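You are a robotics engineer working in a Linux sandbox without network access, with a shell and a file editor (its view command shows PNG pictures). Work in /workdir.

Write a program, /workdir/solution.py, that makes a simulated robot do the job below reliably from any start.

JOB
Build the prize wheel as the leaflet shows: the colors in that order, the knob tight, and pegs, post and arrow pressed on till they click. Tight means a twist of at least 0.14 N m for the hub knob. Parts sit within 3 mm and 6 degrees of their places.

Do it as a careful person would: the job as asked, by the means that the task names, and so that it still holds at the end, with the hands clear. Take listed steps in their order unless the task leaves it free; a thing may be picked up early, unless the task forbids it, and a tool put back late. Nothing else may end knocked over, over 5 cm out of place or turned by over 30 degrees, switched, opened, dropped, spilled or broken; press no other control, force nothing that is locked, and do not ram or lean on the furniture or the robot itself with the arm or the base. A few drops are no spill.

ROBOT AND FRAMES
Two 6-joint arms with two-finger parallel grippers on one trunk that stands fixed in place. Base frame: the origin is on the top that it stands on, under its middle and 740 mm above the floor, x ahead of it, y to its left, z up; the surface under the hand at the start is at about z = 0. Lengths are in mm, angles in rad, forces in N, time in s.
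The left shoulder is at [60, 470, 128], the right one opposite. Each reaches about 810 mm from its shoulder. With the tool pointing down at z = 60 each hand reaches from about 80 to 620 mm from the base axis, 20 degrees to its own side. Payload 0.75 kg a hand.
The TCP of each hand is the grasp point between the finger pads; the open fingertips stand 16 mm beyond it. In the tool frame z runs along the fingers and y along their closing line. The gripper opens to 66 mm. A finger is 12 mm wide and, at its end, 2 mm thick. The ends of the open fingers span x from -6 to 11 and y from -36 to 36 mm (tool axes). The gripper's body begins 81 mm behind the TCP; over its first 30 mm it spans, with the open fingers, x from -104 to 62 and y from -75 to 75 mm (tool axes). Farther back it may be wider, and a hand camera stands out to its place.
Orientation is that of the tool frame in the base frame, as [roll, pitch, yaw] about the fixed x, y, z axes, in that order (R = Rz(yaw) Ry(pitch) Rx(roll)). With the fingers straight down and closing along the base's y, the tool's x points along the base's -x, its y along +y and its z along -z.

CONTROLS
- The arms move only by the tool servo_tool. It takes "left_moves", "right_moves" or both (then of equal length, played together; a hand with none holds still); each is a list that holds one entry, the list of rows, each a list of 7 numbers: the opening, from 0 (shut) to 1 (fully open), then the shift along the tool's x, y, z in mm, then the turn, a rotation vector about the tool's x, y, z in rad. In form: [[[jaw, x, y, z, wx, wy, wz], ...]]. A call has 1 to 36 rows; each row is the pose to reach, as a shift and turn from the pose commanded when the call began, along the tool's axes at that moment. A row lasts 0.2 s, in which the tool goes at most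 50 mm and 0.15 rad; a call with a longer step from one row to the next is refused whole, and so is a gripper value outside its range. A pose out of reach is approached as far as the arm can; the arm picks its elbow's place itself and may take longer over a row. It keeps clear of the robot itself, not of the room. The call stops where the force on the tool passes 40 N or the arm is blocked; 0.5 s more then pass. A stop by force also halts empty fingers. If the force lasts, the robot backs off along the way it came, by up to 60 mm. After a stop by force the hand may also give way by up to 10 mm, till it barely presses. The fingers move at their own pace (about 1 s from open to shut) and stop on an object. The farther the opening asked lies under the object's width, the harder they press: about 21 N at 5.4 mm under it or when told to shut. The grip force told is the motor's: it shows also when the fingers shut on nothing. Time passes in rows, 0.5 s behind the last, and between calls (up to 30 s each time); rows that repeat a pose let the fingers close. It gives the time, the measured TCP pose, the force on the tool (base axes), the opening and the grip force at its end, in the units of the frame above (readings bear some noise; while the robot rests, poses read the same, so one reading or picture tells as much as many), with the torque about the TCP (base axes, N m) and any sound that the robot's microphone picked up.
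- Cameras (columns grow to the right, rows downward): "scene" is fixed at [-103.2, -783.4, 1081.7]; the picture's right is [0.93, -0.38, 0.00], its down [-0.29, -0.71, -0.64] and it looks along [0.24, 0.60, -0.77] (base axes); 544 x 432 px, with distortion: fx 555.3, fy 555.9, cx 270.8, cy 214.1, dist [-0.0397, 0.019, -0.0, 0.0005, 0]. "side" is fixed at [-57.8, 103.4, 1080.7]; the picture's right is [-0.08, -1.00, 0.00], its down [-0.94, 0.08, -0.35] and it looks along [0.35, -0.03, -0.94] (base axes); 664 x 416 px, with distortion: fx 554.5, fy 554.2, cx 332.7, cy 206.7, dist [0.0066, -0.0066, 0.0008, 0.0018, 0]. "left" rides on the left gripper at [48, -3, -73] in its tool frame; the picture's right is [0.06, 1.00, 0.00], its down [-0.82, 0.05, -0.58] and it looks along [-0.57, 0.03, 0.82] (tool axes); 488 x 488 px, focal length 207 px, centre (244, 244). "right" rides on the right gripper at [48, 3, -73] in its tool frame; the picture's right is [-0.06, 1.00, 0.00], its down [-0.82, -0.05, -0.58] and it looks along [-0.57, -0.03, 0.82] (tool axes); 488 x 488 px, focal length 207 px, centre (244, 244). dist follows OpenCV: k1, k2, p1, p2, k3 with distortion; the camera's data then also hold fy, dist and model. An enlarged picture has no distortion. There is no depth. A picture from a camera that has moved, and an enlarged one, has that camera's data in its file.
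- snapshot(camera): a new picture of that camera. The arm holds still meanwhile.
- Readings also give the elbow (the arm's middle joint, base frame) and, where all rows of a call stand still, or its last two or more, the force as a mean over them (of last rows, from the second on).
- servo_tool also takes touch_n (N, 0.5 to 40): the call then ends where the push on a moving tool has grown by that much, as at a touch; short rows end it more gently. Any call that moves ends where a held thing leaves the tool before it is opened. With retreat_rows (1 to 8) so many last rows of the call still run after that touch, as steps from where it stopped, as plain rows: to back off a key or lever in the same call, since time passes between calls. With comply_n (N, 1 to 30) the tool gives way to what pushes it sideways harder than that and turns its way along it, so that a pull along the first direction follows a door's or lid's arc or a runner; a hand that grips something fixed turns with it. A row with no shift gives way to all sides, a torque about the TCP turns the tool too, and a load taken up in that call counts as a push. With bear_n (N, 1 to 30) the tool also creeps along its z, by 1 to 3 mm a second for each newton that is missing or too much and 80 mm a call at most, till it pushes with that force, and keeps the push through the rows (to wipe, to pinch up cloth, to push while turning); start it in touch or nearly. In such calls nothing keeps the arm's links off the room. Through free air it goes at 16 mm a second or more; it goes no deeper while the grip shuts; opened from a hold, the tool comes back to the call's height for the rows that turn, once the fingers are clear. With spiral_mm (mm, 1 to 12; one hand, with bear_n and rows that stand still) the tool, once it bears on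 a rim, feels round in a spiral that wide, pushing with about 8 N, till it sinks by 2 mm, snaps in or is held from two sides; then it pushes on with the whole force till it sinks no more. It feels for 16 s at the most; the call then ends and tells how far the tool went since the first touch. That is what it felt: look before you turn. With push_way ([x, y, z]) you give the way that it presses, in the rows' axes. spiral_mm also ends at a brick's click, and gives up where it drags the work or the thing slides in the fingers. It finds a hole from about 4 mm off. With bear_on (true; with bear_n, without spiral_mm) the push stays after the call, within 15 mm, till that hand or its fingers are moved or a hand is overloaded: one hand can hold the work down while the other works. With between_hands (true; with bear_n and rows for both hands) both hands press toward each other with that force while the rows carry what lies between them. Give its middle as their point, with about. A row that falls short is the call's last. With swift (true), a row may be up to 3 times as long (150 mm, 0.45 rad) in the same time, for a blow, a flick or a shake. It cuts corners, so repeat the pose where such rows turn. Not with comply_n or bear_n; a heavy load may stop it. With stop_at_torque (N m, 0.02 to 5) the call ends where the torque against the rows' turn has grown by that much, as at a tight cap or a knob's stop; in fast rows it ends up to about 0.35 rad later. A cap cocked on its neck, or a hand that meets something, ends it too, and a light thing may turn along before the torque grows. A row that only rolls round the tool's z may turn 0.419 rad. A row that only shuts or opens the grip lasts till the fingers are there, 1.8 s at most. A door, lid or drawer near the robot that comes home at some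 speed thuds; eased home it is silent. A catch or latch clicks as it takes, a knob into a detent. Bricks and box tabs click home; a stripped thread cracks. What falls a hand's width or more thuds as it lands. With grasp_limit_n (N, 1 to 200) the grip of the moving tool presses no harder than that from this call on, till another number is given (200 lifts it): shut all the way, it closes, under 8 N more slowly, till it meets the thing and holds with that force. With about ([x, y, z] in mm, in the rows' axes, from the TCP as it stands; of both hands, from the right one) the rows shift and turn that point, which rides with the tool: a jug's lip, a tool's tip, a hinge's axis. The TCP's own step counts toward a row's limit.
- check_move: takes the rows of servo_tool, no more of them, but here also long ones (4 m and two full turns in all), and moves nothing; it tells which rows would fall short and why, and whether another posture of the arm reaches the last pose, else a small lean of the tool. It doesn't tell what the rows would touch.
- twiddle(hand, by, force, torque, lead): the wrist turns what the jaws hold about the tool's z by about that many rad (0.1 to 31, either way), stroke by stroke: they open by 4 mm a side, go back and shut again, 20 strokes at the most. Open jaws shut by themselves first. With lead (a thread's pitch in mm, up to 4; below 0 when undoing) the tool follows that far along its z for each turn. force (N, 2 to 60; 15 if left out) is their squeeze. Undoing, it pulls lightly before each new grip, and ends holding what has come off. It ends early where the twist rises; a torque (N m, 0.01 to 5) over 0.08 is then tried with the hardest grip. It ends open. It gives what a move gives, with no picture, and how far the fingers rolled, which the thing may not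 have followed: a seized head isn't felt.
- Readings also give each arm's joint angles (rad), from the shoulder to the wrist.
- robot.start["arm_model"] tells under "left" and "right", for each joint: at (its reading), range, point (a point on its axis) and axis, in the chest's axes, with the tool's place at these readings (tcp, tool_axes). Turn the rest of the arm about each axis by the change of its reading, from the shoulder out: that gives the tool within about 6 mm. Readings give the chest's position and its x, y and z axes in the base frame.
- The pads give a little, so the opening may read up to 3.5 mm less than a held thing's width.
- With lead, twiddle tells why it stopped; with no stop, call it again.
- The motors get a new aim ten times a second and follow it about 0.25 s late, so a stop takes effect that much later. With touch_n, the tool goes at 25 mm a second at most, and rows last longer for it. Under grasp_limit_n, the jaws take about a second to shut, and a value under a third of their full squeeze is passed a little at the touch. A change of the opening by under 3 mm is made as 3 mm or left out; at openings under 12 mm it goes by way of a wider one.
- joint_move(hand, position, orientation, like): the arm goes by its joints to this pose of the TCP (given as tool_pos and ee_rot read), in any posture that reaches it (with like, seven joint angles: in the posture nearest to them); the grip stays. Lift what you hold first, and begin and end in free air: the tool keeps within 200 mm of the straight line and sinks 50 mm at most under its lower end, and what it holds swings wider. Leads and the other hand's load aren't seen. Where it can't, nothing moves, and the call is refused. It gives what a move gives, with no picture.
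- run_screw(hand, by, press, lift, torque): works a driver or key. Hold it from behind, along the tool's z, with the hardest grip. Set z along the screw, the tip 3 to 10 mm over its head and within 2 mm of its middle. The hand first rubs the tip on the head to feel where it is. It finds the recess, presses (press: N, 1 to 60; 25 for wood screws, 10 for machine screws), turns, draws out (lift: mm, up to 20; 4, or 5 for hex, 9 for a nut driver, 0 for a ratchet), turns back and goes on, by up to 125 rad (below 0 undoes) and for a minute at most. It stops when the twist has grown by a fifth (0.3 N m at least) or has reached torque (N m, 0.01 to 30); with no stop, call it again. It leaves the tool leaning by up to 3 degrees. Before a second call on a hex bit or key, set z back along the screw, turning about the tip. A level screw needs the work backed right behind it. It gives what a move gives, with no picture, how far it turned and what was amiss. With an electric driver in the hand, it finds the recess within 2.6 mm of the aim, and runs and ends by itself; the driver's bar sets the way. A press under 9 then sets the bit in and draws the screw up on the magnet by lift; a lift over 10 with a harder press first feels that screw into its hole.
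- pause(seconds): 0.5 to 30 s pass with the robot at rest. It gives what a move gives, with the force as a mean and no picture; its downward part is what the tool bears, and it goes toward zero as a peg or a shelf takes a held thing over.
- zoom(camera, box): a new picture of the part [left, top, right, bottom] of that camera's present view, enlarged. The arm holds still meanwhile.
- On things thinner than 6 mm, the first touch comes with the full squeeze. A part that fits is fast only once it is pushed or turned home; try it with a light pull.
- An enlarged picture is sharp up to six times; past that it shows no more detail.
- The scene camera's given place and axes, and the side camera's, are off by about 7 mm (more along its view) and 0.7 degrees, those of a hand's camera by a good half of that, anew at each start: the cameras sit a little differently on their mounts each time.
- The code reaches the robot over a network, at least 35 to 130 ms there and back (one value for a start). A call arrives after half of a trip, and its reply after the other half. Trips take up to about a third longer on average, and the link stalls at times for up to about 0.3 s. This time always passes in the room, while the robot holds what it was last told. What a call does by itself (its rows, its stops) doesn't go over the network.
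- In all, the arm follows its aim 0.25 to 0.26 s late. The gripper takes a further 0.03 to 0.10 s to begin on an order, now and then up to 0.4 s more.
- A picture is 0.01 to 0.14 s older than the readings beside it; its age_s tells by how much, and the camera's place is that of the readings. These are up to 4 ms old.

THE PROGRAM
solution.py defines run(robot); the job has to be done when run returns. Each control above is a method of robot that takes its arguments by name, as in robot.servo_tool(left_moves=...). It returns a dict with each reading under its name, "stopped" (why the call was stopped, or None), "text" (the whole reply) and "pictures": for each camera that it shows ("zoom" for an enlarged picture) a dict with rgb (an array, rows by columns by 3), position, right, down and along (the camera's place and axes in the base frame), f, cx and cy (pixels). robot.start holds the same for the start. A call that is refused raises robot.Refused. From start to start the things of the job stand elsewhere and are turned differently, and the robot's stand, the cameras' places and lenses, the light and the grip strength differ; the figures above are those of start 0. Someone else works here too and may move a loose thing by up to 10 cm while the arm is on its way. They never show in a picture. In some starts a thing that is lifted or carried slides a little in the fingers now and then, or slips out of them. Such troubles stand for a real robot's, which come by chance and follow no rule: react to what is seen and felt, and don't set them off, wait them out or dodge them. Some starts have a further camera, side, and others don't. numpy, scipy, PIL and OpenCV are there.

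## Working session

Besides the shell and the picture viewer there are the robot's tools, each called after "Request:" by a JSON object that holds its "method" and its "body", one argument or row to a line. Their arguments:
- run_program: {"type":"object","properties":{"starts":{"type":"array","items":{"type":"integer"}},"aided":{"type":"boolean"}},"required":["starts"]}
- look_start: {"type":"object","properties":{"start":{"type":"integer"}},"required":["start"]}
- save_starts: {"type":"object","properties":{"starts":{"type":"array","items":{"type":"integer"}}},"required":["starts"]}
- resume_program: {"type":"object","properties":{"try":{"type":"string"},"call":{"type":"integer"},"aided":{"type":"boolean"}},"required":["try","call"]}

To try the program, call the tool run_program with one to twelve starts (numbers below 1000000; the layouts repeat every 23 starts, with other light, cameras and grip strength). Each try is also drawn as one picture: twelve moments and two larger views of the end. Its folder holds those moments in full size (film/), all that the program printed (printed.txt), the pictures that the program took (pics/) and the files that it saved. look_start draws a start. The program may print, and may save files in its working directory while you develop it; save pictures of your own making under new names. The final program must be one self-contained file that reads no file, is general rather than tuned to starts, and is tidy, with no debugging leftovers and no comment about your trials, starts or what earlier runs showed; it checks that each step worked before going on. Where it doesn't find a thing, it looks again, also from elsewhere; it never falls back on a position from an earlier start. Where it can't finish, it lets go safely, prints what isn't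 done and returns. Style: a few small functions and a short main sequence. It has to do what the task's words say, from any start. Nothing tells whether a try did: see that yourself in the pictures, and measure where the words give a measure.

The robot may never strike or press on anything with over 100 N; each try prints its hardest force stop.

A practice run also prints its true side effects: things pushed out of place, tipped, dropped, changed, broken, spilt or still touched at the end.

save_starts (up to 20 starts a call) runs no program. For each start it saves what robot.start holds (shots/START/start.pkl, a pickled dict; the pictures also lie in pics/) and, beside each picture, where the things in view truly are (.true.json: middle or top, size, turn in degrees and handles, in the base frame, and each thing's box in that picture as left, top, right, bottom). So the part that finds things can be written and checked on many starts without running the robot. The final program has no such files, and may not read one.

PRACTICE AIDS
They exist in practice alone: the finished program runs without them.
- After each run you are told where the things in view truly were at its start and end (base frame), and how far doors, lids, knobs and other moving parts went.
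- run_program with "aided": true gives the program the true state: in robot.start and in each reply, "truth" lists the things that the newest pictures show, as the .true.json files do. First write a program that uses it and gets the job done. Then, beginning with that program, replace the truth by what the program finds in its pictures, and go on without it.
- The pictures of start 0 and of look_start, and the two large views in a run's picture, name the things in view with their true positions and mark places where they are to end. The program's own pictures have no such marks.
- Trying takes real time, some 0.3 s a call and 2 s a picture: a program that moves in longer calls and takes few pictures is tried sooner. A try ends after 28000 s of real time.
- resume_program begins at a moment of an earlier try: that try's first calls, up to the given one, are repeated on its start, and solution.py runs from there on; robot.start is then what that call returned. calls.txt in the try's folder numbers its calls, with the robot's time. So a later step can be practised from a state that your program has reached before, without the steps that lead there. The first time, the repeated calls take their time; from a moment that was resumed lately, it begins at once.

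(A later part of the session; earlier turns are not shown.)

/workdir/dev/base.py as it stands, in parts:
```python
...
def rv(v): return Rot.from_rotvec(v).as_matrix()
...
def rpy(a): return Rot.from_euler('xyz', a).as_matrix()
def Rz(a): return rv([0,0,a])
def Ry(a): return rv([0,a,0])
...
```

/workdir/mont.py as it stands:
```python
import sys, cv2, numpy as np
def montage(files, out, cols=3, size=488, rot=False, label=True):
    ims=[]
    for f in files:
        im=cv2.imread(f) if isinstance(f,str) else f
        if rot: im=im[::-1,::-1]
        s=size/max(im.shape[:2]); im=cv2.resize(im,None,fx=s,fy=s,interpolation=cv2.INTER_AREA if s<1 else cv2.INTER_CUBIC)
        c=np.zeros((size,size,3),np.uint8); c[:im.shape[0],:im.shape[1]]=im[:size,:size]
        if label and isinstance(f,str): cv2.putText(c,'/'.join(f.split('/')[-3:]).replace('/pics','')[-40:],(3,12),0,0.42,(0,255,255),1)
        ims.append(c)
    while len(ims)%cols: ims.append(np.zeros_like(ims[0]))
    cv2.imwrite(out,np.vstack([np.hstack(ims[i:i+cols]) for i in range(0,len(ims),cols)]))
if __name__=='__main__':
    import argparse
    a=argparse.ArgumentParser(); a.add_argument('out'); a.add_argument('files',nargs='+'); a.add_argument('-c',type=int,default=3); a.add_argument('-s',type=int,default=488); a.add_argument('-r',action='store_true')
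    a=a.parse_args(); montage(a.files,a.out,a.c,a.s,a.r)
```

Request:
{"method": "run_program", "body": {
  "starts": [0],
  "aided": true
}}

```text
start 0: the program ran to its end; ended at 86 s after 82 calls; force stops 0; side effects: none; picture: runs/003_start0/film.png
truly, at the start (base frame, mm): wheel base middle [324.0, 51.0, 37.0], turned -95.0 degrees; thrust bearing middle [53.0, 115.0, 6.0], turned -16.0 degrees; prize wheel disc middle [381.0, 354.0, 15.0], turned -94.0 degrees; red wedge middle [137.0, -272.0, 7.0], turned 130.0 degrees; blue wedge middle [369.0, -173.0, 7.0], turned 117.0 degrees; yellow wedge middle [282.0, -290.0, 7.0], turned 101.0 degrees; purple wedge middle [434.0, -289.0, 7.0], turned -62.0 degrees; orange wedge middle [476.0, -113.0, 7.0], turned -95.0 degrees; green wedge middle [130.0, -76.0, 7.0], turned 77.0 degrees; wheel peg middle [195.0, 186.0, 7.0], turned 112.0 degrees; wheel peg middle [123.0, 103.0, 7.0], turned 83.0 degrees; wheel peg middle [486.0, -13.0, 7.0], turned 56.0 degrees; wheel peg middle [366.0, 213.0, 7.0], turned 80.0 degrees; wheel peg middle [520.0, 87.0, 7.0], turned -51.0 degrees; wheel peg middle [491.0, 35.0, 7.0], turned 142.0 degrees; hub knob middle [117.0, 287.0, 11.0], turned -166.0 degrees
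truly, at the end (base frame, mm): wheel base middle [324.0, 51.0, 37.0], turned -95.0 degrees; thrust bearing middle [53.0, 115.0, 6.0], turned -16.0 degrees; prize wheel disc middle [381.0, 354.0, 15.0], turned -94.0 degrees; red wedge middle [137.0, -272.0, 7.0], turned 130.0 degrees; blue wedge middle [369.0, -173.0, 7.0], turned 117.0 degrees; yellow wedge middle [282.0, -290.0, 7.0], turned 101.0 degrees; purple wedge middle [434.0, -289.0, 7.0], turned -62.0 degrees; orange wedge middle [476.0, -113.0, 7.0], turned -95.0 degrees; green wedge middle [130.0, -76.0, 7.0], turned 77.0 degrees; wheel peg middle [195.0, 186.0, 7.0], turned 112.0 degrees; wheel peg middle [123.0, 103.0, 7.0], turned 83.0 degrees; wheel peg middle [486.0, -13.0, 7.0], turned 56.0 degrees; wheel peg middle [366.0, 213.0, 7.0], turned 80.0 degrees; wheel peg middle [520.0, 87.0, 7.0], turned -51.0 degrees; wheel peg middle [491.0, 35.0, 7.0], turned 142.0 degrees; hub knob middle [117.0, 287.0, 11.0], turned -166.0 degrees
  0.33 0.26 2.05 0.89] [ 0.1 -2.2  3.3] None
1 [321.19  43.96 211.71] -1.9504170934144127 0.0 err [-37.39  -1.16 -20.51] [ 1.33 -9.34  2.12] [ 1.15  0.41  0.    1.14 -0.16  1.55 -0.76] [ 10.2 -20.5   5.9] None
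2 [398.05 118.38 178.18] 0.738266731833165 0.5 err [-35.45   1.42  -6.18] [ 0.39 -8.76  1.19] [0.69 0.32 0.   1.38 0.4  1.41 1.37] [ 15.1 -12.8   4. ] None
3 [400.    14.13 192.46] -0.3691250256037315 0.5 err [-35.    41.37   3.34] [ -2.83 -10.01  24.39] [0.84 0.92 0.   0.24 0.32 2.15 1.04] [-1.9  3.5  1. ] None
4 [400.    94.88 187.07] 0.44756066236459624 0.5 err [-67.8   31.62 -14.07] [-1.46 -8.92 23.04] [0.73 0.19 0.   1.56 0.41 1.3  1.45] [ 12.3 -11.7   3.3] None
5 [320.9   41.89 206.21] -1.899243274083607 0.0 err [-42.9    5.81 -16.01] [-2.21 -9.48 24.36] [ 1.16  0.36  0.    1.22 -0.15  1.5  -0.31] [  4.5 -10.2   6.2] None
6 [325.39  36.83 193.83] -1.473033138192323 0.0 err [-41.99   8.97  -7.43] [-2.71 -9.98 23.36] [ 1.15  0.36  0.    1.22 -0.16  1.48  0.1 ] [ 0.6 -2.7  6.1] None
7 [293.69 110.69 173.3 ] -1.1008643283878456 -0.5 err [-61.59 -10.39 -29.8 ] [-0.88 -9.77 24.35] [ 1.35 -0.04  0.    2.04 -0.66  0.81  1.03] [  4.1 -14.2   1. ] None
8 [320.26  40.58 202.33] -1.915040986563611 0.0 err [-44.76   9.42 -14.13] [ -2.57 -10.    24.08] [ 1.16  0.34  0.    1.25 -0.16  1.47 -0.32] [-7.3 15.6 -6.8] None
9 [336.4   50.27 198.69] -0.05843146527724974 0.0 err [-47.7    9.93 -20.79] [-1.34 -9.65 23.27] [ 1.13  0.34  0.    1.28 -0.16  1.46  1.49] [  5.8 -14.    3.2] None
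10 [326.29  48.4  222.74] -0.8489673372143498 0.0 err [-49.49   7.8  -24.34] [-0.95 -9.57 24.44] [ 1.16  0.34  0.    1.22 -0.16  1.54  0.73] [-1.8  6.  -7.5] None
11 [245.1   46.53 183.77] 0.056625953442083876 -0.5 err [-32.8  -23.13 -25.27] [-2.08 -9.58 23.65] [ 1.49  0.49  0.    1.23 -0.62  1.61  2.02] [ 0.  19.4 -4.7] None
12 [400.    57.15 136.87] 0.06534019171282024 0.5 err [-47.    37.25  -2.57] [ -2.41 -10.05  24.07] [0.76 0.44 0.   1.3  0.36 1.44 1.17] [-12.4  12.6  -4.1] None
13 [338.43  53.4  192.77] 0.1644650205822451 0.0 err [-47.33  13.2  -27.87] [-0.55 -8.77 23.77] [ 1.11  0.34  0.    1.33 -0.14  1.43  1.71] [-0.3  1.3 -7.7] None
14 [326.74  46.   216.73] -1.069274373323133 0.0 err [-46.14  10.2  -21.23] [-1.52 -9.64 24.34] [ 1.15  0.34  0.    1.23 -0.16  1.52  0.51] [-1.3  6.6 -5.4] None
15 [337.02  64.47 181.74] 0.802130547868749 0.0 err [-49.92   9.03 -24.44] [-1.   -9.49 23.38] [ 1.12  0.31  0.    1.41 -0.16  1.37  2.35] [  7.9 -17.8   3.6] None
59.915520429611206
```

```bash
cd /workdir; ls runs; cat runs/003*/printed.txt
```

```text
002_start0
003_start0
clock: 2.6
left_tool_pos: [284.6, 212.1, 296.5]
left_ee_rot: [3.135, -0.005, -3.142]
left_force: [3.6, -1.8, 2.9]
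left_moment: [0.21, 0.2, -0.02]
left_gripper_width: 66.0
left_grip_force: 0.0
left_joint angles: [0.855, -0.028, 0.0, 1.375, -0.002, 1.805, 0.853]
left_elbow: [94.1, 431.0, 430.1]
right_tool_pos: [332.5, -328.4, 245.2]
right_ee_rot: [3.14, -0.012, -3.138]
right_force: [12.1, 7.1, 6.1]
right_moment: [-0.2, 0.24, -0.04]
right_gripper_width: 66.0
right_grip_force: 0.0
right_joint angles: [0.475, -0.164, 0.0, 1.698, 0.007, 1.62, 0.471]
right_elbow: [68.9, -465.7, 434.0]
right joints allow a turn about the tool's z of: [2.443, -3.491]
chest position: [-0.0, -0.1, 128.0]
chest axes: [[1.0, 0.0, 0.0], [0.0, 1.0, 0.0], [0.0, 0.0, 1.0]] dict_keys(['stopped', 'text', 'clock', 'left_tool_pos', 'left_ee_rot', 'left_force', 'left_moment', 'left_gripper_width', 'left_grip_force', 'left_joint angles', 'left_elbow', 'right_tool_pos', 'right_ee_rot', 'right_force', 'right_moment', 'right_gripper_width', 'right_grip_force', 'right_joint angles', 'right_elbow', "right joints allow a turn about the tool's z of", 'chest position', 'chest axes', 'truth', 'pictures']) dict_keys([]) 1.3654191493988037
[ 2.5  1.6 -4.8] [0.   0.01 0.  ]
[-0.4  3.6 -0. ] [ 0. -0. -0.]
0 1 moved [ 0.  -0.7 -0.7] err [-1.4  2.9 -0.7] [ 0.09 -0.11 -0.03] [-9.9 16.6 -3.5] 5.6
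0 1 moved [ 1.4 -2.   0.4] err [-1.   0.9 -0.3] [-0.09 -0.17  0.02] [-8.1 13.8 -4.2] 6.3
0 1 moved [ 0.2 -0.4  1.4] err [-1.8  0.5  1.1] [-0.21 -0.29  0.02] [-11.3  17.   -5.8] 7.1
0 1 moved [0.1 0.  0.2] err [-2.7  0.5  1.3] [-0.09 -0.29  0.02] [-12.9  16.1  -5.9] 7.8
0 1 moved [1.4 0.2 0. ] err [-2.3  0.7  1.3] [-0.21 -0.29  0.02] [-10.3  14.1  -4. ] 8.6
0 1 moved [0.4 0.1 0. ] err [-2.9  0.8  1.3] [-0.21 -0.29  0.02] [-9.8 12.  -4. ] 9.4
0 1 moved [ 2.  -0.6  0.6] err [-1.9  0.2  1.9] [-0.21 -0.29  0.02] [-12.4  17.1  -6.4] 10.2
0 1 moved [ 1.4 -0.4 -0.7] err [-1.5 -0.2  1.2] [-0.21 -0.29  0.02] [-12.6  17.5  -6.6] 10.9
0 -1 moved [0.1 0.  0. ] err [-0.4 -0.2  1.2] [-0.21 -0.29  0.02] [-6.8 11.3 -3.2] 11.7
0 -1 moved [ 0.1  0.  -0.1] err [ 0.7 -0.2  1.1] [-0.21 -0.29  0.02] [0.6 0.6 1.2] 12.5
0 -1 moved [-0.2  0.2 -0.1] err [ 1.5 -0.   1. ] [-0.09 -0.29  0.02] [-0.1  0.   2. ] 13.2
0 -1 moved [-0.3 -0.1 -0.1] err [ 2.2 -0.1  0.9] [-0.09 -0.17  0.02] [-0.2  2.5  0.5] 14.0
0 -1 moved [-1.2 -0.6  0. ] err [ 2.  -0.7  0.9] [-0.09 -0.17  0.02] [ 5.1 -7.2  4.4] 14.8
0 -1 moved [-1.1 -0.2 -0.9] err [ 1.9 -0.9 -0. ] [ 0.03 -0.17  0.02] [ 5.2 -6.7  5.2] 15.5
0 -1 moved [-1.1  0.1 -0.7] err [ 1.8 -0.8 -0.7] [ 0.09 -0.11  0.03] [ 6.5 -8.4  5.6] 16.3
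0 -1 moved [-1.   0.9 -1.9] err [ 1.8  0.1 -2.6] [ 0.38  0.11 -0.03] [  6.9 -10.4   5. ] 17.1
1 1 moved [-0.2  0.2 -1.8] err [ 1.6 -0.7 -4.4] [ 0.49  0.17 -0.03] [  6.8 -11.7   4.2] 17.8
1 1 moved [-0.6  1.  -1.5] err [ 1.  -0.7 -5.9] [ 0.72  0.29 -0.04] [  8.5 -14.    5. ] 18.6
1 1 moved [-0.2  0.2 -0.4] err [ 0.8 -1.5 -6.3] [ 0.78  0.34 -0.03] [  8.4 -14.7   4.9] 19.4
1 1 moved [-0.7  1.4 -2.9] err [ 0.1 -1.1 -9.2] [1.07 0.52 0.02] [ 10.6 -16.5   4. ] 20.1
1 1 moved [-0.2  0.4 -0.5] err [-0.1 -1.7 -9.7] [1.07 0.52 0.02] [  9.8 -17.3   3.8] 20.9
1 1 moved [ 0.1  0.1 -0.1] err [ 0.  -2.6 -9.8] [1.07 0.63 0.02] [ 10.5 -16.9   3.7] 21.7
1 1 moved [-0.5  1.1 -2.5] err [ -0.5  -2.5 -12.3] [ 1.41  0.69 -0.04] [ 11.3 -18.9   3.3] 22.4
1 1 moved [ 0.8  1.2 -0.8] err [  0.3  -2.3 -13.1] [ 1.52  0.8  -0.03] [ 11.5 -20.4   3.3] 23.2
1 -1 moved [0.  0.1 0. ] err [  0.3  -1.2 -13.1] [ 1.52  0.8  -0.03] [ 10.9 -17.4   2.3] 24.0
1 -1 moved [0.  0.  0.2] err [  0.3  -0.2 -12.9] [ 1.52  0.8  -0.03] [ 6.4 -9.9 -1.3] 24.8
1 -1 moved [ 0.  -0.1  0.2] err [  0.3   0.7 -12.7] [1.41 0.8  0.02] [-3.   5.1 -7.6] 25.5
1 -1 moved [-0.1 -0.6  1.3] err [  0.2   1.1 -11.4] [ 1.29  0.69 -0.04] [-3.3  6.7 -7.3] 26.3
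1 -1 moved [ 0.7 -0.9  2. ] err [ 0.9  1.2 -9.4] [1.01 0.52 0.03] [-5.   8.1 -7.1] 27.1
1 -1 moved [ 0.5 -0.9  1.9] err [ 1.4  1.3 -7.5] [0.89 0.4  0.03] [-5.5  9.4 -7.5] 27.8
1 -1 moved [-0.8 -0.9  1.7] err [ 0.6  1.4 -5.8] [0.72 0.29 0.02] [-5.9 11.3 -7. ] 28.6
1 -1 moved [ 0.4 -1.   1.7] err [ 1.   1.4 -4.1] [ 0.49  0.23 -0.02] [-7.6 12.9 -6.4] 29.4
2 1 moved [ 0.  -0.3  1. ] err [ 1.   1.1 -4.1] [ 0.49  0.23 -0.02] [-6.7 13.  -6.1] 30.1
2 1 moved [-0.2  0.1  0.2] err [ 0.8  1.2 -4.9] [ 0.61  0.23 -0.02] [-6.4 11.8 -6.1] 30.9
2 1 moved [0.1 0.2 0.5] err [ 0.9  1.4 -5.4] [ 0.61  0.29 -0.02] [-8.6 12.3 -6.3] 31.7
2 1 moved [-0.1  0.   0.2] err [ 0.8  1.4 -6.2] [ 0.61  0.29 -0.02] [-6.9 10.6 -7. ] 32.4
2 1 moved [-0.4  0.1  0.7] err [ 0.4  1.5 -6.5] [ 0.72  0.29 -0.04] [-6.6 11.8 -5.2] 33.2
2 1 moved [-0.1  0.1  0.4] err [ 0.3  1.6 -7.1] [ 0.72  0.29 -0.04] [-6.3 10.8 -6.9] 34.0
2 1 moved [ 0.2 -0.4  1.7] err [ 0.5  1.2 -6.4] [ 0.61  0.29 -0.04] [-6.5 12.2 -7.3] 34.7
2 1 moved [-0.3  0.1  1. ] err [ 0.2  1.3 -6.4] [ 0.72  0.29 -0.09] [-7.4 11.1 -7.1] 35.6
2 -1 moved [ 0.3 -0.5  1.1] err [ 0.5  0.8 -4.3] [ 0.61  0.17 -0.09] [-2.8  3.8 -3.4] 36.4
2 -1 moved [ 0.  -0.1  0.1] err [ 0.5  0.7 -3.2] [ 0.61  0.17 -0.09] [-2.8  5.5 -2.2] 37.1
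2 -1 moved [ 0.5 -0.5  0. ] err [ 1.   0.2 -2.2] [ 0.44  0.11 -0.09] [ 1.  -1.3  2.7] 37.9
2 -1 moved [ 0.   0.  -0.1] err [ 1.   0.2 -1.3] [ 0.44  0.11 -0.09] [ 1.6 -1.2  1.9] 38.6
2 -1 moved [ 0.2 -0.8  0. ] err [ 1.2 -0.6 -0.3] [ 0.21 -0.   -0.09] [ 1.8 -2.9  2.7] 39.4
2 -1 moved [ 0.  -0.1 -0.3] err [ 1.2 -0.7  0.4] [ 0.09 -0.   -0.09] [ 4.7 -8.6  6.7] 40.2
2 -1 moved [ 0.4 -0.3 -0.5] err [ 1.6 -1.   0.9] [ 0.09 -0.11 -0.09] [ 5.5 -8.1  5.5] 41.0
2 -1 moved [-0.6  0.2 -1.8] err [ 1.  -0.8  0.1] [0.09 0.   0.02] [ 5.8 -8.3  7. ] 41.7
26.542197704315186
0 [400.    42.71 130.33] -0.08911493803563708 0.5 err [-26.     2.29  10.67] [ -1.06 -10.38   1.93] [0.85 0.97 0.   0.33 0.26 2.05 0.89] [ 0.1 -2.2  3.3] None
1 [321.19  43.96 211.71] -1.9504170934144127 0.0 err [-37.39  -1.16 -20.51] [ 1.33 -9.34  2.12] [ 1.15  0.41  0.    1.14 -0.16  1.55 -0.76] [ 10.2 -20.5   5.9] None
2 [398.05 118.38 178.18] 0.738266731833165 0.5 err [-35.45   1.42  -6.18] [ 0.39 -8.76  1.19] [0.69 0.32 0.   1.38 0.4  1.41 1.37] [ 15.1 -12.8   4. ] None
3 [400.    14.13 192.46] -0.3691250256037315 0.5 err [-35.    41.37   3.34] [ -2.83 -10.01  24.39] [0.84 0.92 0.   0.24 0.32 2.15 1.04] [-1.9  3.5  1. ] None
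4 [400.    94.88 187.07] 0.44756066236459624 0.5 err [-67.8   31.62 -14.07] [-1.46 -8.92 23.04] [0.73 0.19 0.   1.56 0.41 1.3  1.45] [ 12.3 -11.7   3.3] None
5 [320.9   41.89 206.21] -1.899243274083607 0.0 err [-42.9    5.81 -16.01] [-2.21 -9.48 24.36] [ 1.16  0.36  0.    1.22 -0.15  1.5  -0.31] [  4.5 -10.2   6.2] None
6 [325.39  36.83 193.83] -1.473033138192323 0.0 err [-41.99   8.97  -7.43] [-2.71 -9.98 23.36] [ 1.15  0.36  0.    1.22 -0.16  1.48  0.1 ] [ 0.6 -2.7  6.1] None
7 [293.69 110.69 173.3 ] -1.1008643283878456 -0.5 err [-61.59 -10.39 -29.8 ] [-0.88 -9.77 24.35] [ 1.35 -0.04  0.    2.04 -0.66  0.81  1.03] [  4.1 -14.2   1. ] None
8 [320.26  40.58 202.33] -1.915040986563611 0.0 err [-44.76   9.42 -14.13] [ -2.57 -10.    24.08] [ 1.16  0.34  0.    1.25 -0.16  1.47 -0.32] [-7.3 15.6 -6.8] None
9 [336.4   50.27 198.69] -0.05843146527724974 0.0 err [-47.7    9.93 -20.79] [-1.34 -9.65 23.27] [ 1.13  0.34  0.    1.28 -0.16  1.46  1.49] [  5.8 -14.    3.2] None
10 [326.29  48.4  222.74] -0.8489673372143498 0.0 err [-49.49   7.8  -24.34] [-0.95 -9.57 24.44] [ 1.16  0.34  0.    1.22 -0.16  1.54  0.73] [-1.8  6.  -7.5] None
11 [245.1   46.53 183.77] 0.056625953442083876 -0.5 err [-32.8  -23.13 -25.27] [-2.08 -9.58 23.65] [ 1.49  0.49  0.    1.23 -0.62  1.61  2.02] [ 0.  19.4 -4.7] None
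12 [400.    57.15 136.87] 0.06534019171282024 0.5 err [-47.    37.25  -2.57] [ -2.41 -10.05  24.07] [0.76 0.44 0.   1.3  0.36 1.44 1.17] [-12.4  12.6  -4.1] None
13 [338.43  53.4  192.77] 0.1644650205822451 0.0 err [-47.33  13.2  -27.87] [-0.55 -8.77 23.77] [ 1.11  0.34  0.    1.33 -0.14  1.43  1.71] [-0.3  1.3 -7.7] None
14 [326.74  46.   216.73] -1.069274373323133 0.0 err [-46.14  10.2  -21.23] [-1.52 -9.64 24.34] [ 1.15  0.34  0.    1.23 -0.16  1.52  0.51] [-1.3  6.6 -5.4] None
15 [337.02  64.47 181.74] 0.802130547868749 0.0 err [-49.92   9.03 -24.44] [-1.   -9.49 23.38] [ 1.12  0.31  0.    1.41 -0.16  1.37  2.35] [  7.9 -17.8   3.6] None
59.915520429611206
```

```bash
cd /workdir; ls runs/003_start0 runs/003_start0/pics | head -20; python3 mont.py tmp/a.png $(ls runs/003_start0/pics/*left.png | sed -n '2,13p') -c 4 -s 400
```

```text
runs/003_start0:
calls.txt
film
film.png
log.pkl
pics
printed.txt
solution.py

runs/003_start0/pics:
000_left.json
000_left.png
000_right.json
000_right.png
000_scene.json
000_scene.png
000_side.json
000_side.png
060_left.json
060_left.png
```

View /workdir/tmp/a.png

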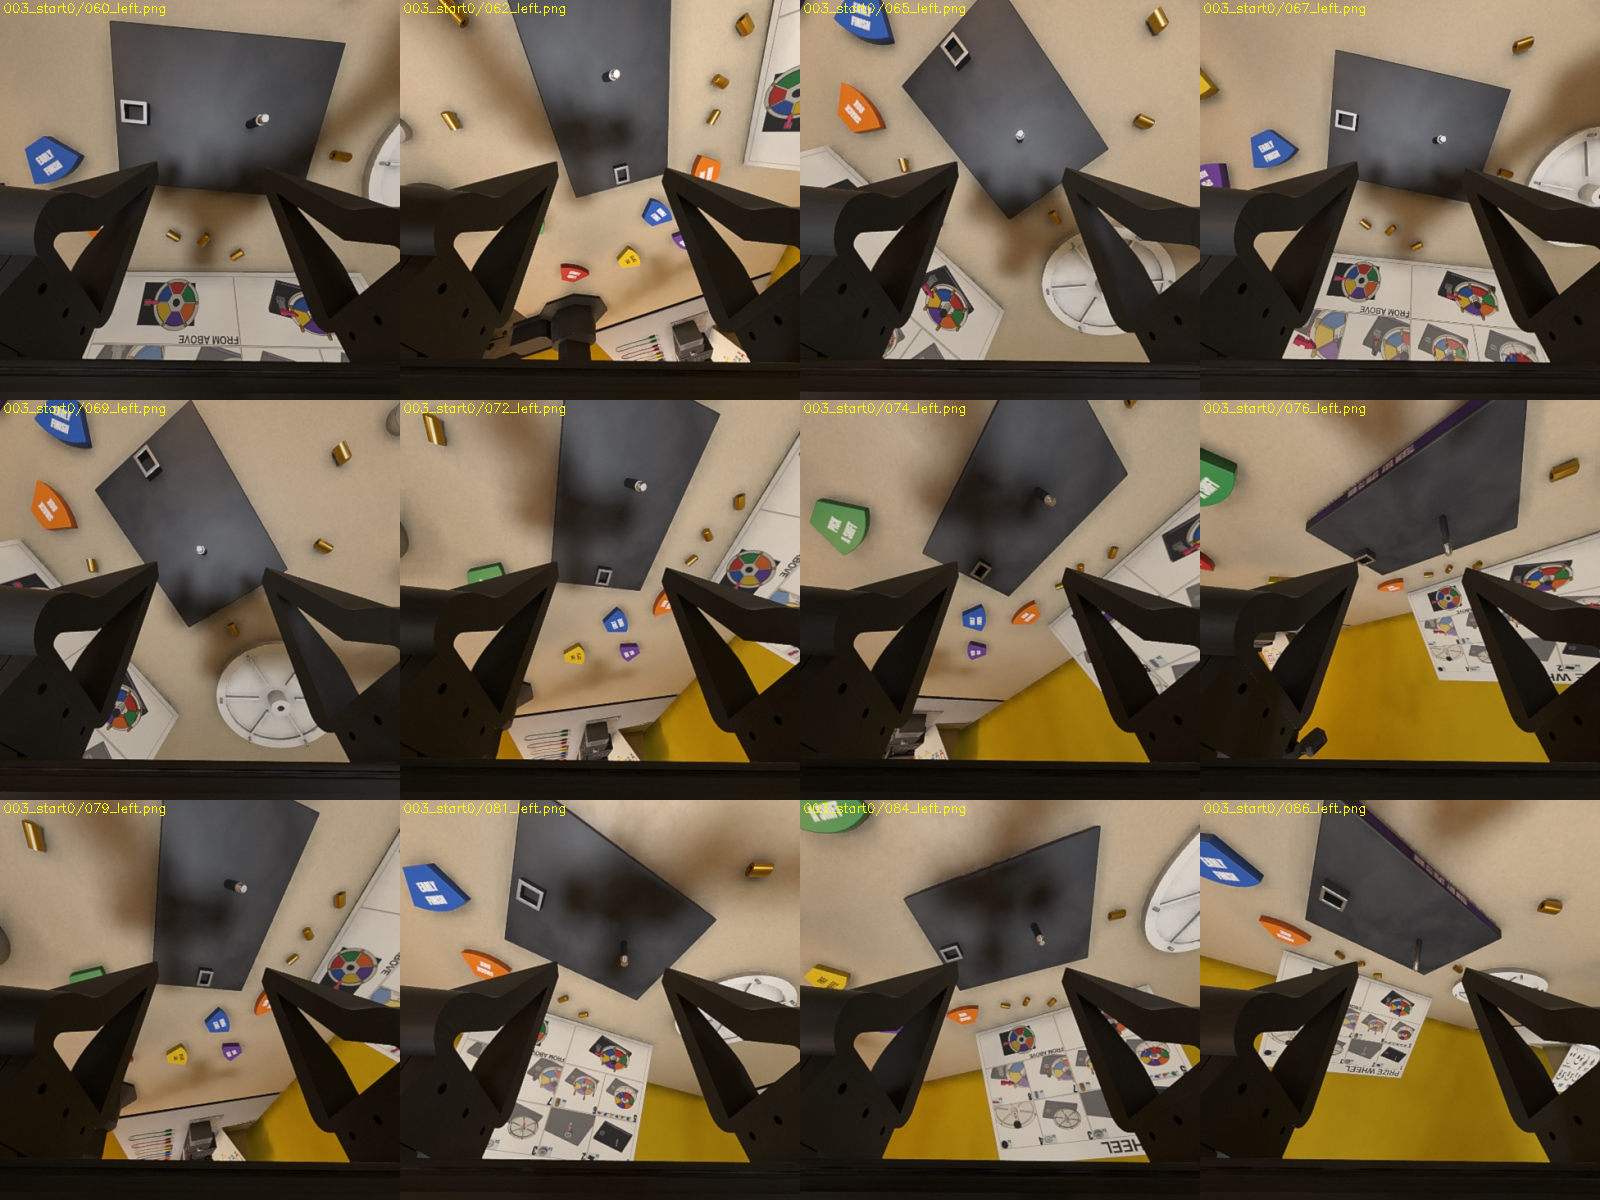

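```bash
cd /workdir; cat > dev/an.py <<'EOF'
import sys; sys.path.insert(0,'/workdir'); sys.path.insert(0,'/workdir/dev')
from base import *
from mont import montage
def camR(p): 
    M=np.array([p['right'],p['down'],p['along']]).T; u,_,v=np.linalg.svd(M); return u@v
def proj(p,X,R=None,t=None):
    R=camR(p) if R is None else R; t=p['position'] if t is None else t
    c=(np.asarray(X,float)-t)@R
    return c[...,:2]/c[...,2:]*p['f']+[p['cx'],p['cy']]
def bgr(p): return np.ascontiguousarray(p['rgb'][...,::-1])
EOF
python3 - <<'EOF'
import sys; sys.path.insert(0,'dev')
from an import *
L=pickle.load(open('runs/003_start0/log.pkl','rb'))
pics=[l for l in L if l[0]=='pic']
import json
T=json.load(open('shots/0/pics/000_scene.true.json'))['things']
ims=[]
for l in pics[:8]:
    p=l[4]; im=cv2.resize(bgr(p),None,fx=2,fy=2)
    for t in T:
        c=np.array(t['centre']); Rr=Rz(np.radians(t['yaw']))
        if t['name']=='wheel base':
            X=np.array([[1,1,0],[1,-1,0],[-1,-1,0],[-1,1,0]])*[122.5,85,0]@Rr.T+[c[0],c[1],15]
            cv2.polylines(im,[np.int32(proj(p,X)*2)],True,(0,255,0),1)
        else:
            u=proj(p,c)*2
            if abs(u).max()<2000: cv2.circle(im,tuple(np.int32(u)),3,(0,0,255),-1)
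    ims.append(im)
    print([t['name'] for t in l[6]])
montage(ims,'tmp/a.png',4,450)
EOF
```

```text
['wheel base', 'thrust bearing', 'prize wheel disc', 'red wedge', 'blue wedge', 'yellow wedge', 'purple wedge', 'orange wedge', 'green wedge', 'wheel peg', 'wheel peg', 'wheel peg', 'wheel peg', 'wheel peg', 'wheel peg', 'hub knob']
['wheel base', 'thrust bearing', 'prize wheel disc', 'red wedge', 'blue wedge', 'yellow wedge', 'purple wedge', 'orange wedge', 'green wedge', 'wheel peg', 'wheel peg', 'wheel peg', 'wheel peg', 'wheel peg', 'wheel peg', 'hub knob']
['wheel base', 'thrust bearing', 'prize wheel disc', 'red wedge', 'blue wedge', 'yellow wedge', 'purple wedge', 'orange wedge', 'green wedge', 'wheel peg', 'wheel peg', 'wheel peg', 'wheel peg', 'wheel peg', 'wheel peg', 'hub knob']
['wheel base', 'thrust bearing', 'prize wheel disc', 'red wedge', 'blue wedge', 'yellow wedge', 'purple wedge', 'orange wedge', 'green wedge', 'wheel peg', 'wheel peg', 'wheel peg', 'wheel peg', 'wheel peg', 'wheel peg', 'hub knob']
['wheel base', 'thrust bearing', 'prize wheel disc', 'red wedge', 'blue wedge', 'yellow wedge', 'purple wedge', 'orange wedge', 'green wedge', 'wheel peg', 'wheel peg', 'wheel peg', 'wheel peg', 'wheel peg', 'wheel peg', 'hub knob']
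['wheel base', 'thrust bearing', 'prize wheel disc', 'red wedge', 'blue wedge', 'yellow wedge', 'purple wedge', 'orange wedge', 'green wedge', 'wheel peg', 'wheel peg', 'wheel peg', 'wheel peg', 'wheel peg', 'wheel peg', 'hub knob']
['wheel base', 'thrust bearing', 'prize wheel disc', 'red wedge', 'blue wedge', 'yellow wedge', 'purple wedge', 'orange wedge', 'green wedge', 'wheel peg', 'wheel peg', 'wheel peg', 'wheel peg', 'wheel peg', 'wheel peg', 'hub knob']
['wheel base', 'thrust bearing', 'prize wheel disc', 'red wedge', 'blue wedge', 'yellow wedge', 'purple wedge', 'orange wedge', 'green wedge', 'wheel peg', 'wheel peg', 'wheel peg', 'wheel peg', 'wheel peg', 'wheel peg', 'hub knob']
```

View /workdir/tmp/a.png

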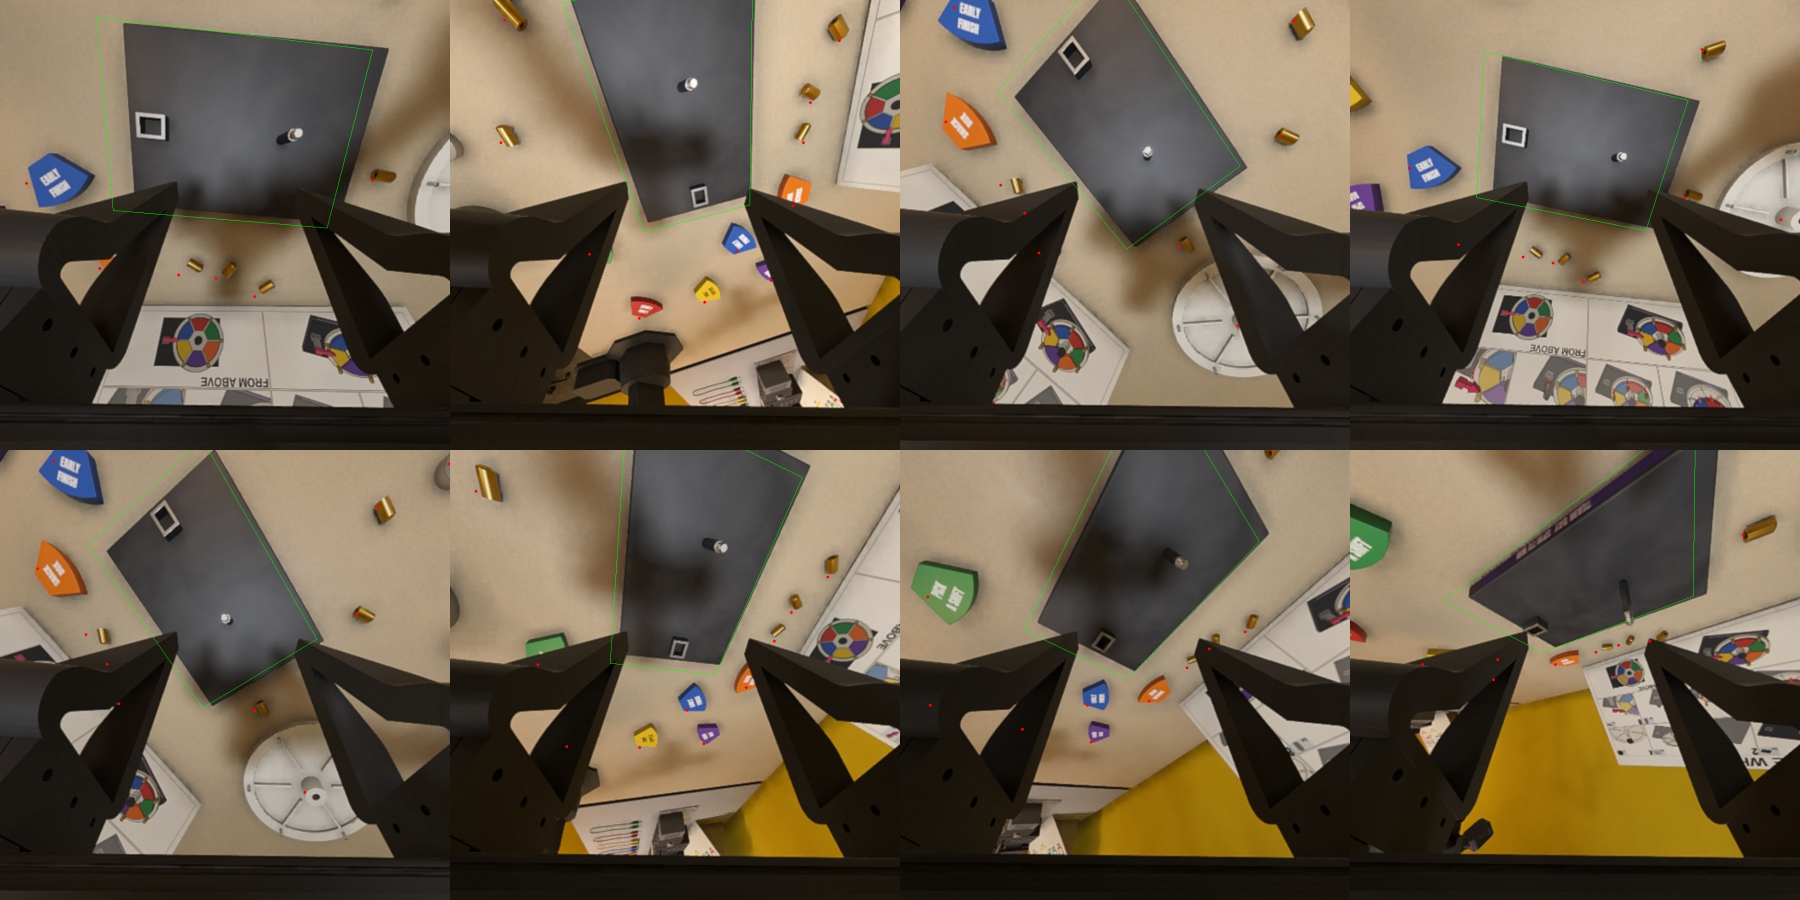

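```bash
cd /workdir; cat >> dev/base.py <<'EOF'
SIDE={'left':1,'right':-1}
TOOL=np.array([[0,0,1.],[0,1,0],[-1,0,0]])
UP=np.array([60.,0,300]); FORE=300.; HAND=199.7
def shoulder(n): return np.array([60.,470*SIDE[n],128])
def q6(n,q7):
    s=-SIDE[n]; return np.array([s*q7[0],q7[1],q7[3],s*q7[4],q7[5],s*q7[6]])
def fk(n,q,jac=False):
    p=shoulder(n); R=np.eye(3); P=[];A=[]
    for ax,ang,link in ((2,q[0],[0,0,0]),(1,q[1],UP),(1,q[2]-np.pi/2,[FORE,0,0]),(0,q[3],[0,0,0]),(1,q[4],[HAND,0,0]),(0,q[5],[0,0,0])):
        P.append(p);A.append(R[:,ax]); R=R@rv(np.eye(3)[ax]*ang); p=p+R@link
    if jac: return p,R@TOOL,np.array([np.r_[np.cross(a,p-o),a] for a,o in zip(A,P)]).T
    return p,R@TOOL
LIM=np.array([[-3.054,3.054],[-1.815,1.221],[0.035,3.106],[-3.054,3.054],[-1.832,2.199],[-3.054,3.054]])
def ik(n,p,R):
    w=np.asarray(p)-R[:,2]*HAND-shoulder(n); a=np.arctan2(w[1],w[0]); r=np.hypot(w[0],w[1]); d=np.hypot(r,w[2]); u=np.linalg.norm(UP)
    if d>u+FORE-0.01: return None
    el=np.arctan2(w[2],r); e1=el+np.arccos((u*u+d*d-FORE**2)/(2*u*d)); e2=el-np.arccos((FORE**2+d*d-u*u)/(2*FORE*d))
    q2=np.arctan2(UP[2],UP[0])-e1; q3=np.pi/2-q2-e2
    M=(Rz(a)@Ry(-e2)).T@R@TOOL.T
    q5=np.arccos(np.clip(M[0,0],-1,1)); q4=np.arctan2(M[1,0],-M[2,0]); q6_=np.arctan2(M[0,1],M[0,2])
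    return np.array([a,q2,q3,q4,q5,q6_])
def ok(q,m=0.05): return q is not None and bool(np.all(q>LIM[:,0]+m) and np.all(q<LIM[:,1]-m))
EOF
python3 - <<'EOF'
import sys; sys.path.insert(0,'dev')
from an import *
L=pickle.load(open('runs/003_start0/log.pkl','rb'))
st=pickle.load(open('shots/0/start.pkl','rb'))
for n in ('left','right'):
    m=st['arm_model'][n]; q=q6(n,m['at']); p,R=fk(n,q); print(p-[0,0,128],m['tcp'],R.T,m['tool_axes'], ik(n,p,R)-q)
cp=np.array(st['left_tool_pos']); cR=rpy(st['left_ee_rot'])
np.set_printoptions(precision=1)
rows=[]
for l in L[:50]:
    if l[0]!='servo' or l[1]!='left': continue
    r=l[4]; w=l[2]; cp=cp+cR@w[1:4]; cR=cR@rv(w[4:7])
    q=q6('left',r['left_joint angles']); p,R,J=fk('left',q,True)
    qm=ik('left',r['left_tool_pos'],rpy(r['left_ee_rot'])); qc=ik('left',cp,cR)
    J[:3]/=1000
    tau=J.T@np.r_[r['left_force'],r['left_moment']]
    print((qm-q)*1000,'cmd-q',(qc-qm)*1000,'tau',tau.round(2))
    rows.append(np.r_[qc-qm,tau])
rows=np.array(rows)
np.set_printoptions(precision=3)
for j in range(6): 
    k=np.polyfit(rows[:,j],rows[:,6+j],1); print(j,k,np.std(np.polyval(k,rows[:,j])-rows[:,6+j]))
EOF
```

```text
[284.62 211.86 168.67] [284.4, 212.2, 168.7] [[-1.    0.    0.01]
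 [ 0.    1.    0.01]
 [-0.01  0.01 -1.  ]] [[-1.0, 0.0005, 0.005], [0.0005, 1.0, 0.008], [-0.005, 0.008, -1.0]] [-0.  0. -0.  0.  0. -0.]
[286.34 -47.66 118.49] [286.2, -48.0, 118.7] [[-1.   -0.    0.01]
 [-0.    1.   -0.01]
 [-0.01 -0.01 -1.  ]] [[-1.0, -0.0009, 0.0062], [-0.001, 0.9999, -0.0136], [-0.0062, -0.0136, -0.9999]] [ 0.  0. -0. -0.  0.  0.]
[ 0.9 -1.8  1.9 -0.1 -0.5 -0.6] cmd-q [ -2.4  10.8 -17.8  -1.9   4.   -2.9] tau [ 0.1  1.9  5.7 -0.   4.2  0. ]
[-0.1 -3.5  5.7  0.5 -3.4  0.3] cmd-q [  0.3  12.7 -23.2  -2.5  10.3  -0.2] tau [0.3 1.6 5.5 0.1 4.1 0. ]
[ 0.4 -1.3  2.5 -0.3 -0.6 -2. ] cmd-q [  1.4   7.7 -13.7  -1.7   9.    1.9] tau [ 0.3  1.6  4.5  0.1  3.1 -0. ]
[ 0.1 -2.   4.   0.3 -3.2 -2.4] cmd-q [  3.5  10.6 -13.8  -2.3   9.    4. ] tau [-0.2  2.1  5.8 -0.1  3.8 -0. ]
[-0.2 -2.4  0.8  1.4  0.2 -2.7] cmd-q [  5.4  11.2 -14.3  -3.4   7.    6. ] tau [-1.1  2.1  5.8 -0.5  3.8 -0. ]
[-0.1 -2.4  4.1  0.3 -1.8 -0.6] cmd-q [  4.1  12.5 -16.3  -2.3   9.6   4.6] tau [-0.5  1.4  4.8 -0.3  3.3 -0. ]
[ 0.7 -1.9  3.2  0.3 -1.5 -1.8] cmd-q [  5.   14.2 -19.2  -2.3  10.7   5.5] tau [-0.9  1.5  4.3 -0.4  3.  -0. ]
[-0.6 -2.4  3.6  0.3 -1.3 -1.1] cmd-q [  3.9  10.  -10.3  -2.3   6.    4.4] tau [-0.6  2.4  6.1 -0.3  3.9  0. ]
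[-0.7 -1.8  1.2  0.3 -0.6 -1.1] cmd-q [ 3.6  7.7 -8.7 -2.3  6.8  4.1] tau [-0.5  2.5  6.2 -0.2  4.  -0. ]
[-0.5 -1.6  2.9  0.3 -1.4 -1. ] cmd-q [ 1.8  5.2 -4.6 -2.3  5.1  2.3] tau [ 0.2  1.1  3.5  0.   2.4 -0. ]
[-0.3 -1.3  2.8  0.3 -0.6 -0.8] cmd-q [-0.1  2.6 -0.7 -2.3  3.8  0.4] tau [ 0.4 -0.6 -0.3  0.2  0.1  0. ]
[-0.9 -1.1  2.7  1.3 -0.1 -1.4] cmd-q [-1.2  0.1  3.1 -3.3  0.8 -0.7] tau [-0.1 -1.2 -0.8  0.1 -0.2  0. ]
[ 1.2 -0.5  0.  -0.3  1.1 -1.3] cmd-q [-2.9 -2.7  7.5 -1.7 -1.8 -2.5] tau [ 0.6 -0.5  0.1  0.3  0.2  0. ]
[ 0.5 -1.1  1.  -0.3  0.7 -2. ] cmd-q [-2.  -4.3 10.2 -1.7 -2.9 -1.5] tau [ 0.2 -1.9 -3.1  0.1 -1.7  0.1]
[-0.  -1.2  2.2  0.9 -0.5 -2.6] cmd-q [-1.1 -6.4 10.7 -2.9 -3.1 -0.6] tau [ 0.4 -2.2 -3.1  0.3 -1.5  0. ]
[-0.7 -2.7  4.1  0.5 -2.5 -1.4] cmd-q [-1.2 -7.1  9.4 -2.5 -2.6 -0.5] tau [ 0.5 -2.4 -3.7  0.3 -1.9  0. ]
[ 0.9 -2.5  3.  -0.2 -2.3 -0.6] cmd-q [-2.4 -9.5  7.1 -1.8 -4.2 -3. ] tau [ 0.1 -1.9 -3.8  0.1 -2.2  0. ]
[ 0.7 -1.4  2.3  0.1 -0.4 -0.8] cmd-q [ -1.1 -14.1   8.6  -2.1  -3.4  -1.6] tau [-0.3 -1.6 -3.9 -0.  -2.5  0. ]
[ 0.5 -2.2  1.6  0.5  0.5 -1. ] cmd-q [  0.1 -16.7   7.9  -2.5  -4.5  -0.4] tau [-0.1 -1.9 -4.7  0.  -2.9 -0. ]
[ 0.5 -2.1  0.8  0.2  0.6 -1.1] cmd-q [  1.2 -20.2  12.3  -2.2  -6.8   0.8] tau [-0.4 -1.8 -4.8 -0.1 -3.   0. ]
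[ 0.8 -2.9  2.9  0.3 -2.9 -1.7] cmd-q [  2.  -22.8   6.8  -2.3  -4.5   2.4] tau [ 0.  -1.4 -5.2  0.1 -3.6  0.1]
[-1.1 -4.6  4.3  0.3 -3.7 -1.6] cmd-q [  3.  -24.6   8.   -2.3  -3.9   3.4] tau [-0.5 -1.4 -5.2 -0.1 -3.7 -0.1]
[-0.1 -1.8  3.4 -1.3 -0.4 -0.5] cmd-q [  3.1 -28.7  14.4  -0.7  -7.3   3.5] tau [-0.1 -1.3 -5.2  0.  -3.6 -0.1]
[-0.8 -1.3  2.1  1.1 -1.  -1.2] cmd-q [  4.8 -32.5  12.2  -3.1  -6.9   4.3] tau [-0.3 -1.1 -5.6 -0.1 -4.  -0. ]
[ 1.1 -1.2  1.6  0.5  0.1 -0.5] cmd-q [  3.  -36.   15.2  -2.5  -9.1   2.6] tau [-0.6 -1.1 -5.9 -0.2 -4.4 -0. ]
[ 1.2 -1.5  2.1  0.5 -0.1 -0.3] cmd-q [  1.8 -32.3   9.2  -2.5  -6.8   1.4] tau [-0.1 -0.6 -5.   0.  -3.8 -0. ]
[ 1.2  0.4  1.6  0.5  0.5 -0.3] cmd-q [  0.7 -28.9   4.2  -2.5  -5.3   0.3] tau [ 0.   0.9 -2.1  0.  -2.2  0. ]
[ 1.6 -0.7  2.7 -0.6 -1.1 -0.9] cmd-q [ -0.7 -24.4  -2.4  -1.4  -1.4  -0.2] tau [ 0.1  3.5  3.4  0.1  0.9 -0. ]
[ 0.5 -1.5  0.6  0.  -0.1 -0.9] cmd-q [ -0.7 -20.2  -4.9  -2.   -0.4  -1.3] tau [0.4 3.3 3.6 0.2 1.2 0. ]
[ 0.8 -2.2  2.1 -0.1 -0.6 -1.8] cmd-q [ -2.1 -16.1  -4.9  -1.9   1.4  -1.5] tau [0.1 3.1 3.9 0.1 1.6 0. ]
[ 0.4 -0.8  0.4  0.5 -0.1 -2.3] cmd-q [ -2.8 -14.1  -1.9  -2.5  -1.   -2.1] tau [0.1 3.2 4.3 0.1 1.8 0.1]
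[-1.  -2.9  4.   0.5 -2.3 -1.5] cmd-q [-1.5 -8.6 -5.2 -2.5  0.5 -1. ] tau [0.5 3.  4.6 0.3 2.2 0. ]
[-0.8 -2.1  3.1 -0.8 -2.  -0.5] cmd-q [-2.7 -5.9 -4.  -1.2  0.5 -3.1] tau [0.2 2.6 4.8 0.2 2.7 0.1]
[ 0.8 -1.3  2.4 -0.8 -0.1 -0.8] cmd-q [-2.4 -6.9 -2.4 -1.2 -0.2 -2.8] tau [ 0.7  2.4  4.6  0.3  2.6 -0. ]
[ 0.2 -0.8  0.9  0.3  0.6 -1.5] cmd-q [-1.7 -7.6 -3.8 -2.3  0.3 -2.1] tau [0.4 2.4 4.4 0.2 2.3 0. ]
[ 0.9 -0.9  1.4 -0.5 -0.3 -0.7] cmd-q [-2.5 -7.6 -5.5 -1.5  1.5 -2.8] tau [-0.3  2.5  4.7 -0.1  2.6  0. ]
[ 0.7 -1.2  2.2 -0.6 -1.8 -0.9] cmd-q [-2.3 -7.5 -8.3 -1.4  4.2 -2.7] tau [-0.1  2.9  4.5  0.   2.2  0. ]
[-0.3 -1.1  1.8  0.5 -0.8 -1.7] cmd-q [-1.3 -7.6 -9.1 -2.5  3.4 -1.8] tau [0.4 1.9 4.1 0.2 2.3 0. ]
[-0.3 -1.8  3.6  0.5 -1.9 -1.8] cmd-q [ -1.2  -7.1 -12.   -2.5   5.8  -1.8] tau [0.2 2.8 4.4 0.1 2.2 0. ]
[ 0.  -1.6  2.6 -0.6 -1.8 -1.4] cmd-q [-1.6 -7.4 -9.2 -1.4  5.  -2.1] tau [ 0.5  3.   4.8  0.2  2.4 -0. ]
[-0.8 -1.4  2.9  0.5 -1.6 -1.3] cmd-q [-0.7 -7.7 -8.7 -2.5  3.1 -2.3] tau [-0.2  2.9  4.6 -0.   2.3  0.1]
[-1.1 -1.4  2.3  1.1 -0.7 -1.6] cmd-q [-0.5 -7.6 -1.9 -3.1 -1.1 -2. ] tau [-0.2  1.6  2.  -0.   1.   0.1]
[-1.2 -1.1  1.4  1.1 -0.1 -1.7] cmd-q [-0.3 -7.8  2.2 -3.1 -4.9 -1.9] tau [0.3 1.  2.  0.1 1.3 0. ]
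[-0.6 -0.8  0.8  0.4 -1.  -1.1] cmd-q [-1.  -8.   5.9 -2.4 -5.4 -2.5] tau [ 0.1 -1.  -0.8  0.1 -0.   0. ]
[-0.6 -0.8  1.1  0.4 -1.3 -1.1] cmd-q [-1.  -7.9  8.7 -2.4 -8.3 -2.5] tau [ 0.3 -0.6 -0.7  0.2 -0.1  0.1]
[-0.9 -1.2  1.9 -0.1 -1.  -1.4] cmd-q [-0.6 -7.3 11.1 -1.9 -6.8 -2.2] tau [-0.  -1.  -1.2  0.  -0.4  0. ]
[-0.6 -2.2  2.5 -1.1 -0.4 -1. ] cmd-q [-1.  -6.1 11.5 -0.9 -6.7 -2.5] tau [-0.3 -2.8 -3.7 -0.1 -1.6  0. ]
[-0.9 -1.1  1.3  0.5  0.6 -1.4] cmd-q [-0.6 -7.1 14.8 -2.5 -7.9 -2.1] tau [ 0.1 -2.2 -3.4  0.1 -1.6  0. ]
[-1.1 -1.9  2.8 -1.2 -0.9 -1.5] cmd-q [-0.5 -6.1 10.4 -0.8 -5.7 -0.1] tau [ 0.2 -2.9 -3.9  0.1 -1.7  0. ]
0 [-113.214    0.009] 0.2700019267672923
1 [43.488  0.914] 1.9342599601652535
2 [-368.543    0.711] 1.7838936545582946
3 [53.777  0.154] 0.17228137674113242
4 [397.048   0.552] 1.3808603446206706
5 [-8.331  0.012] 0.022665806613012634
```

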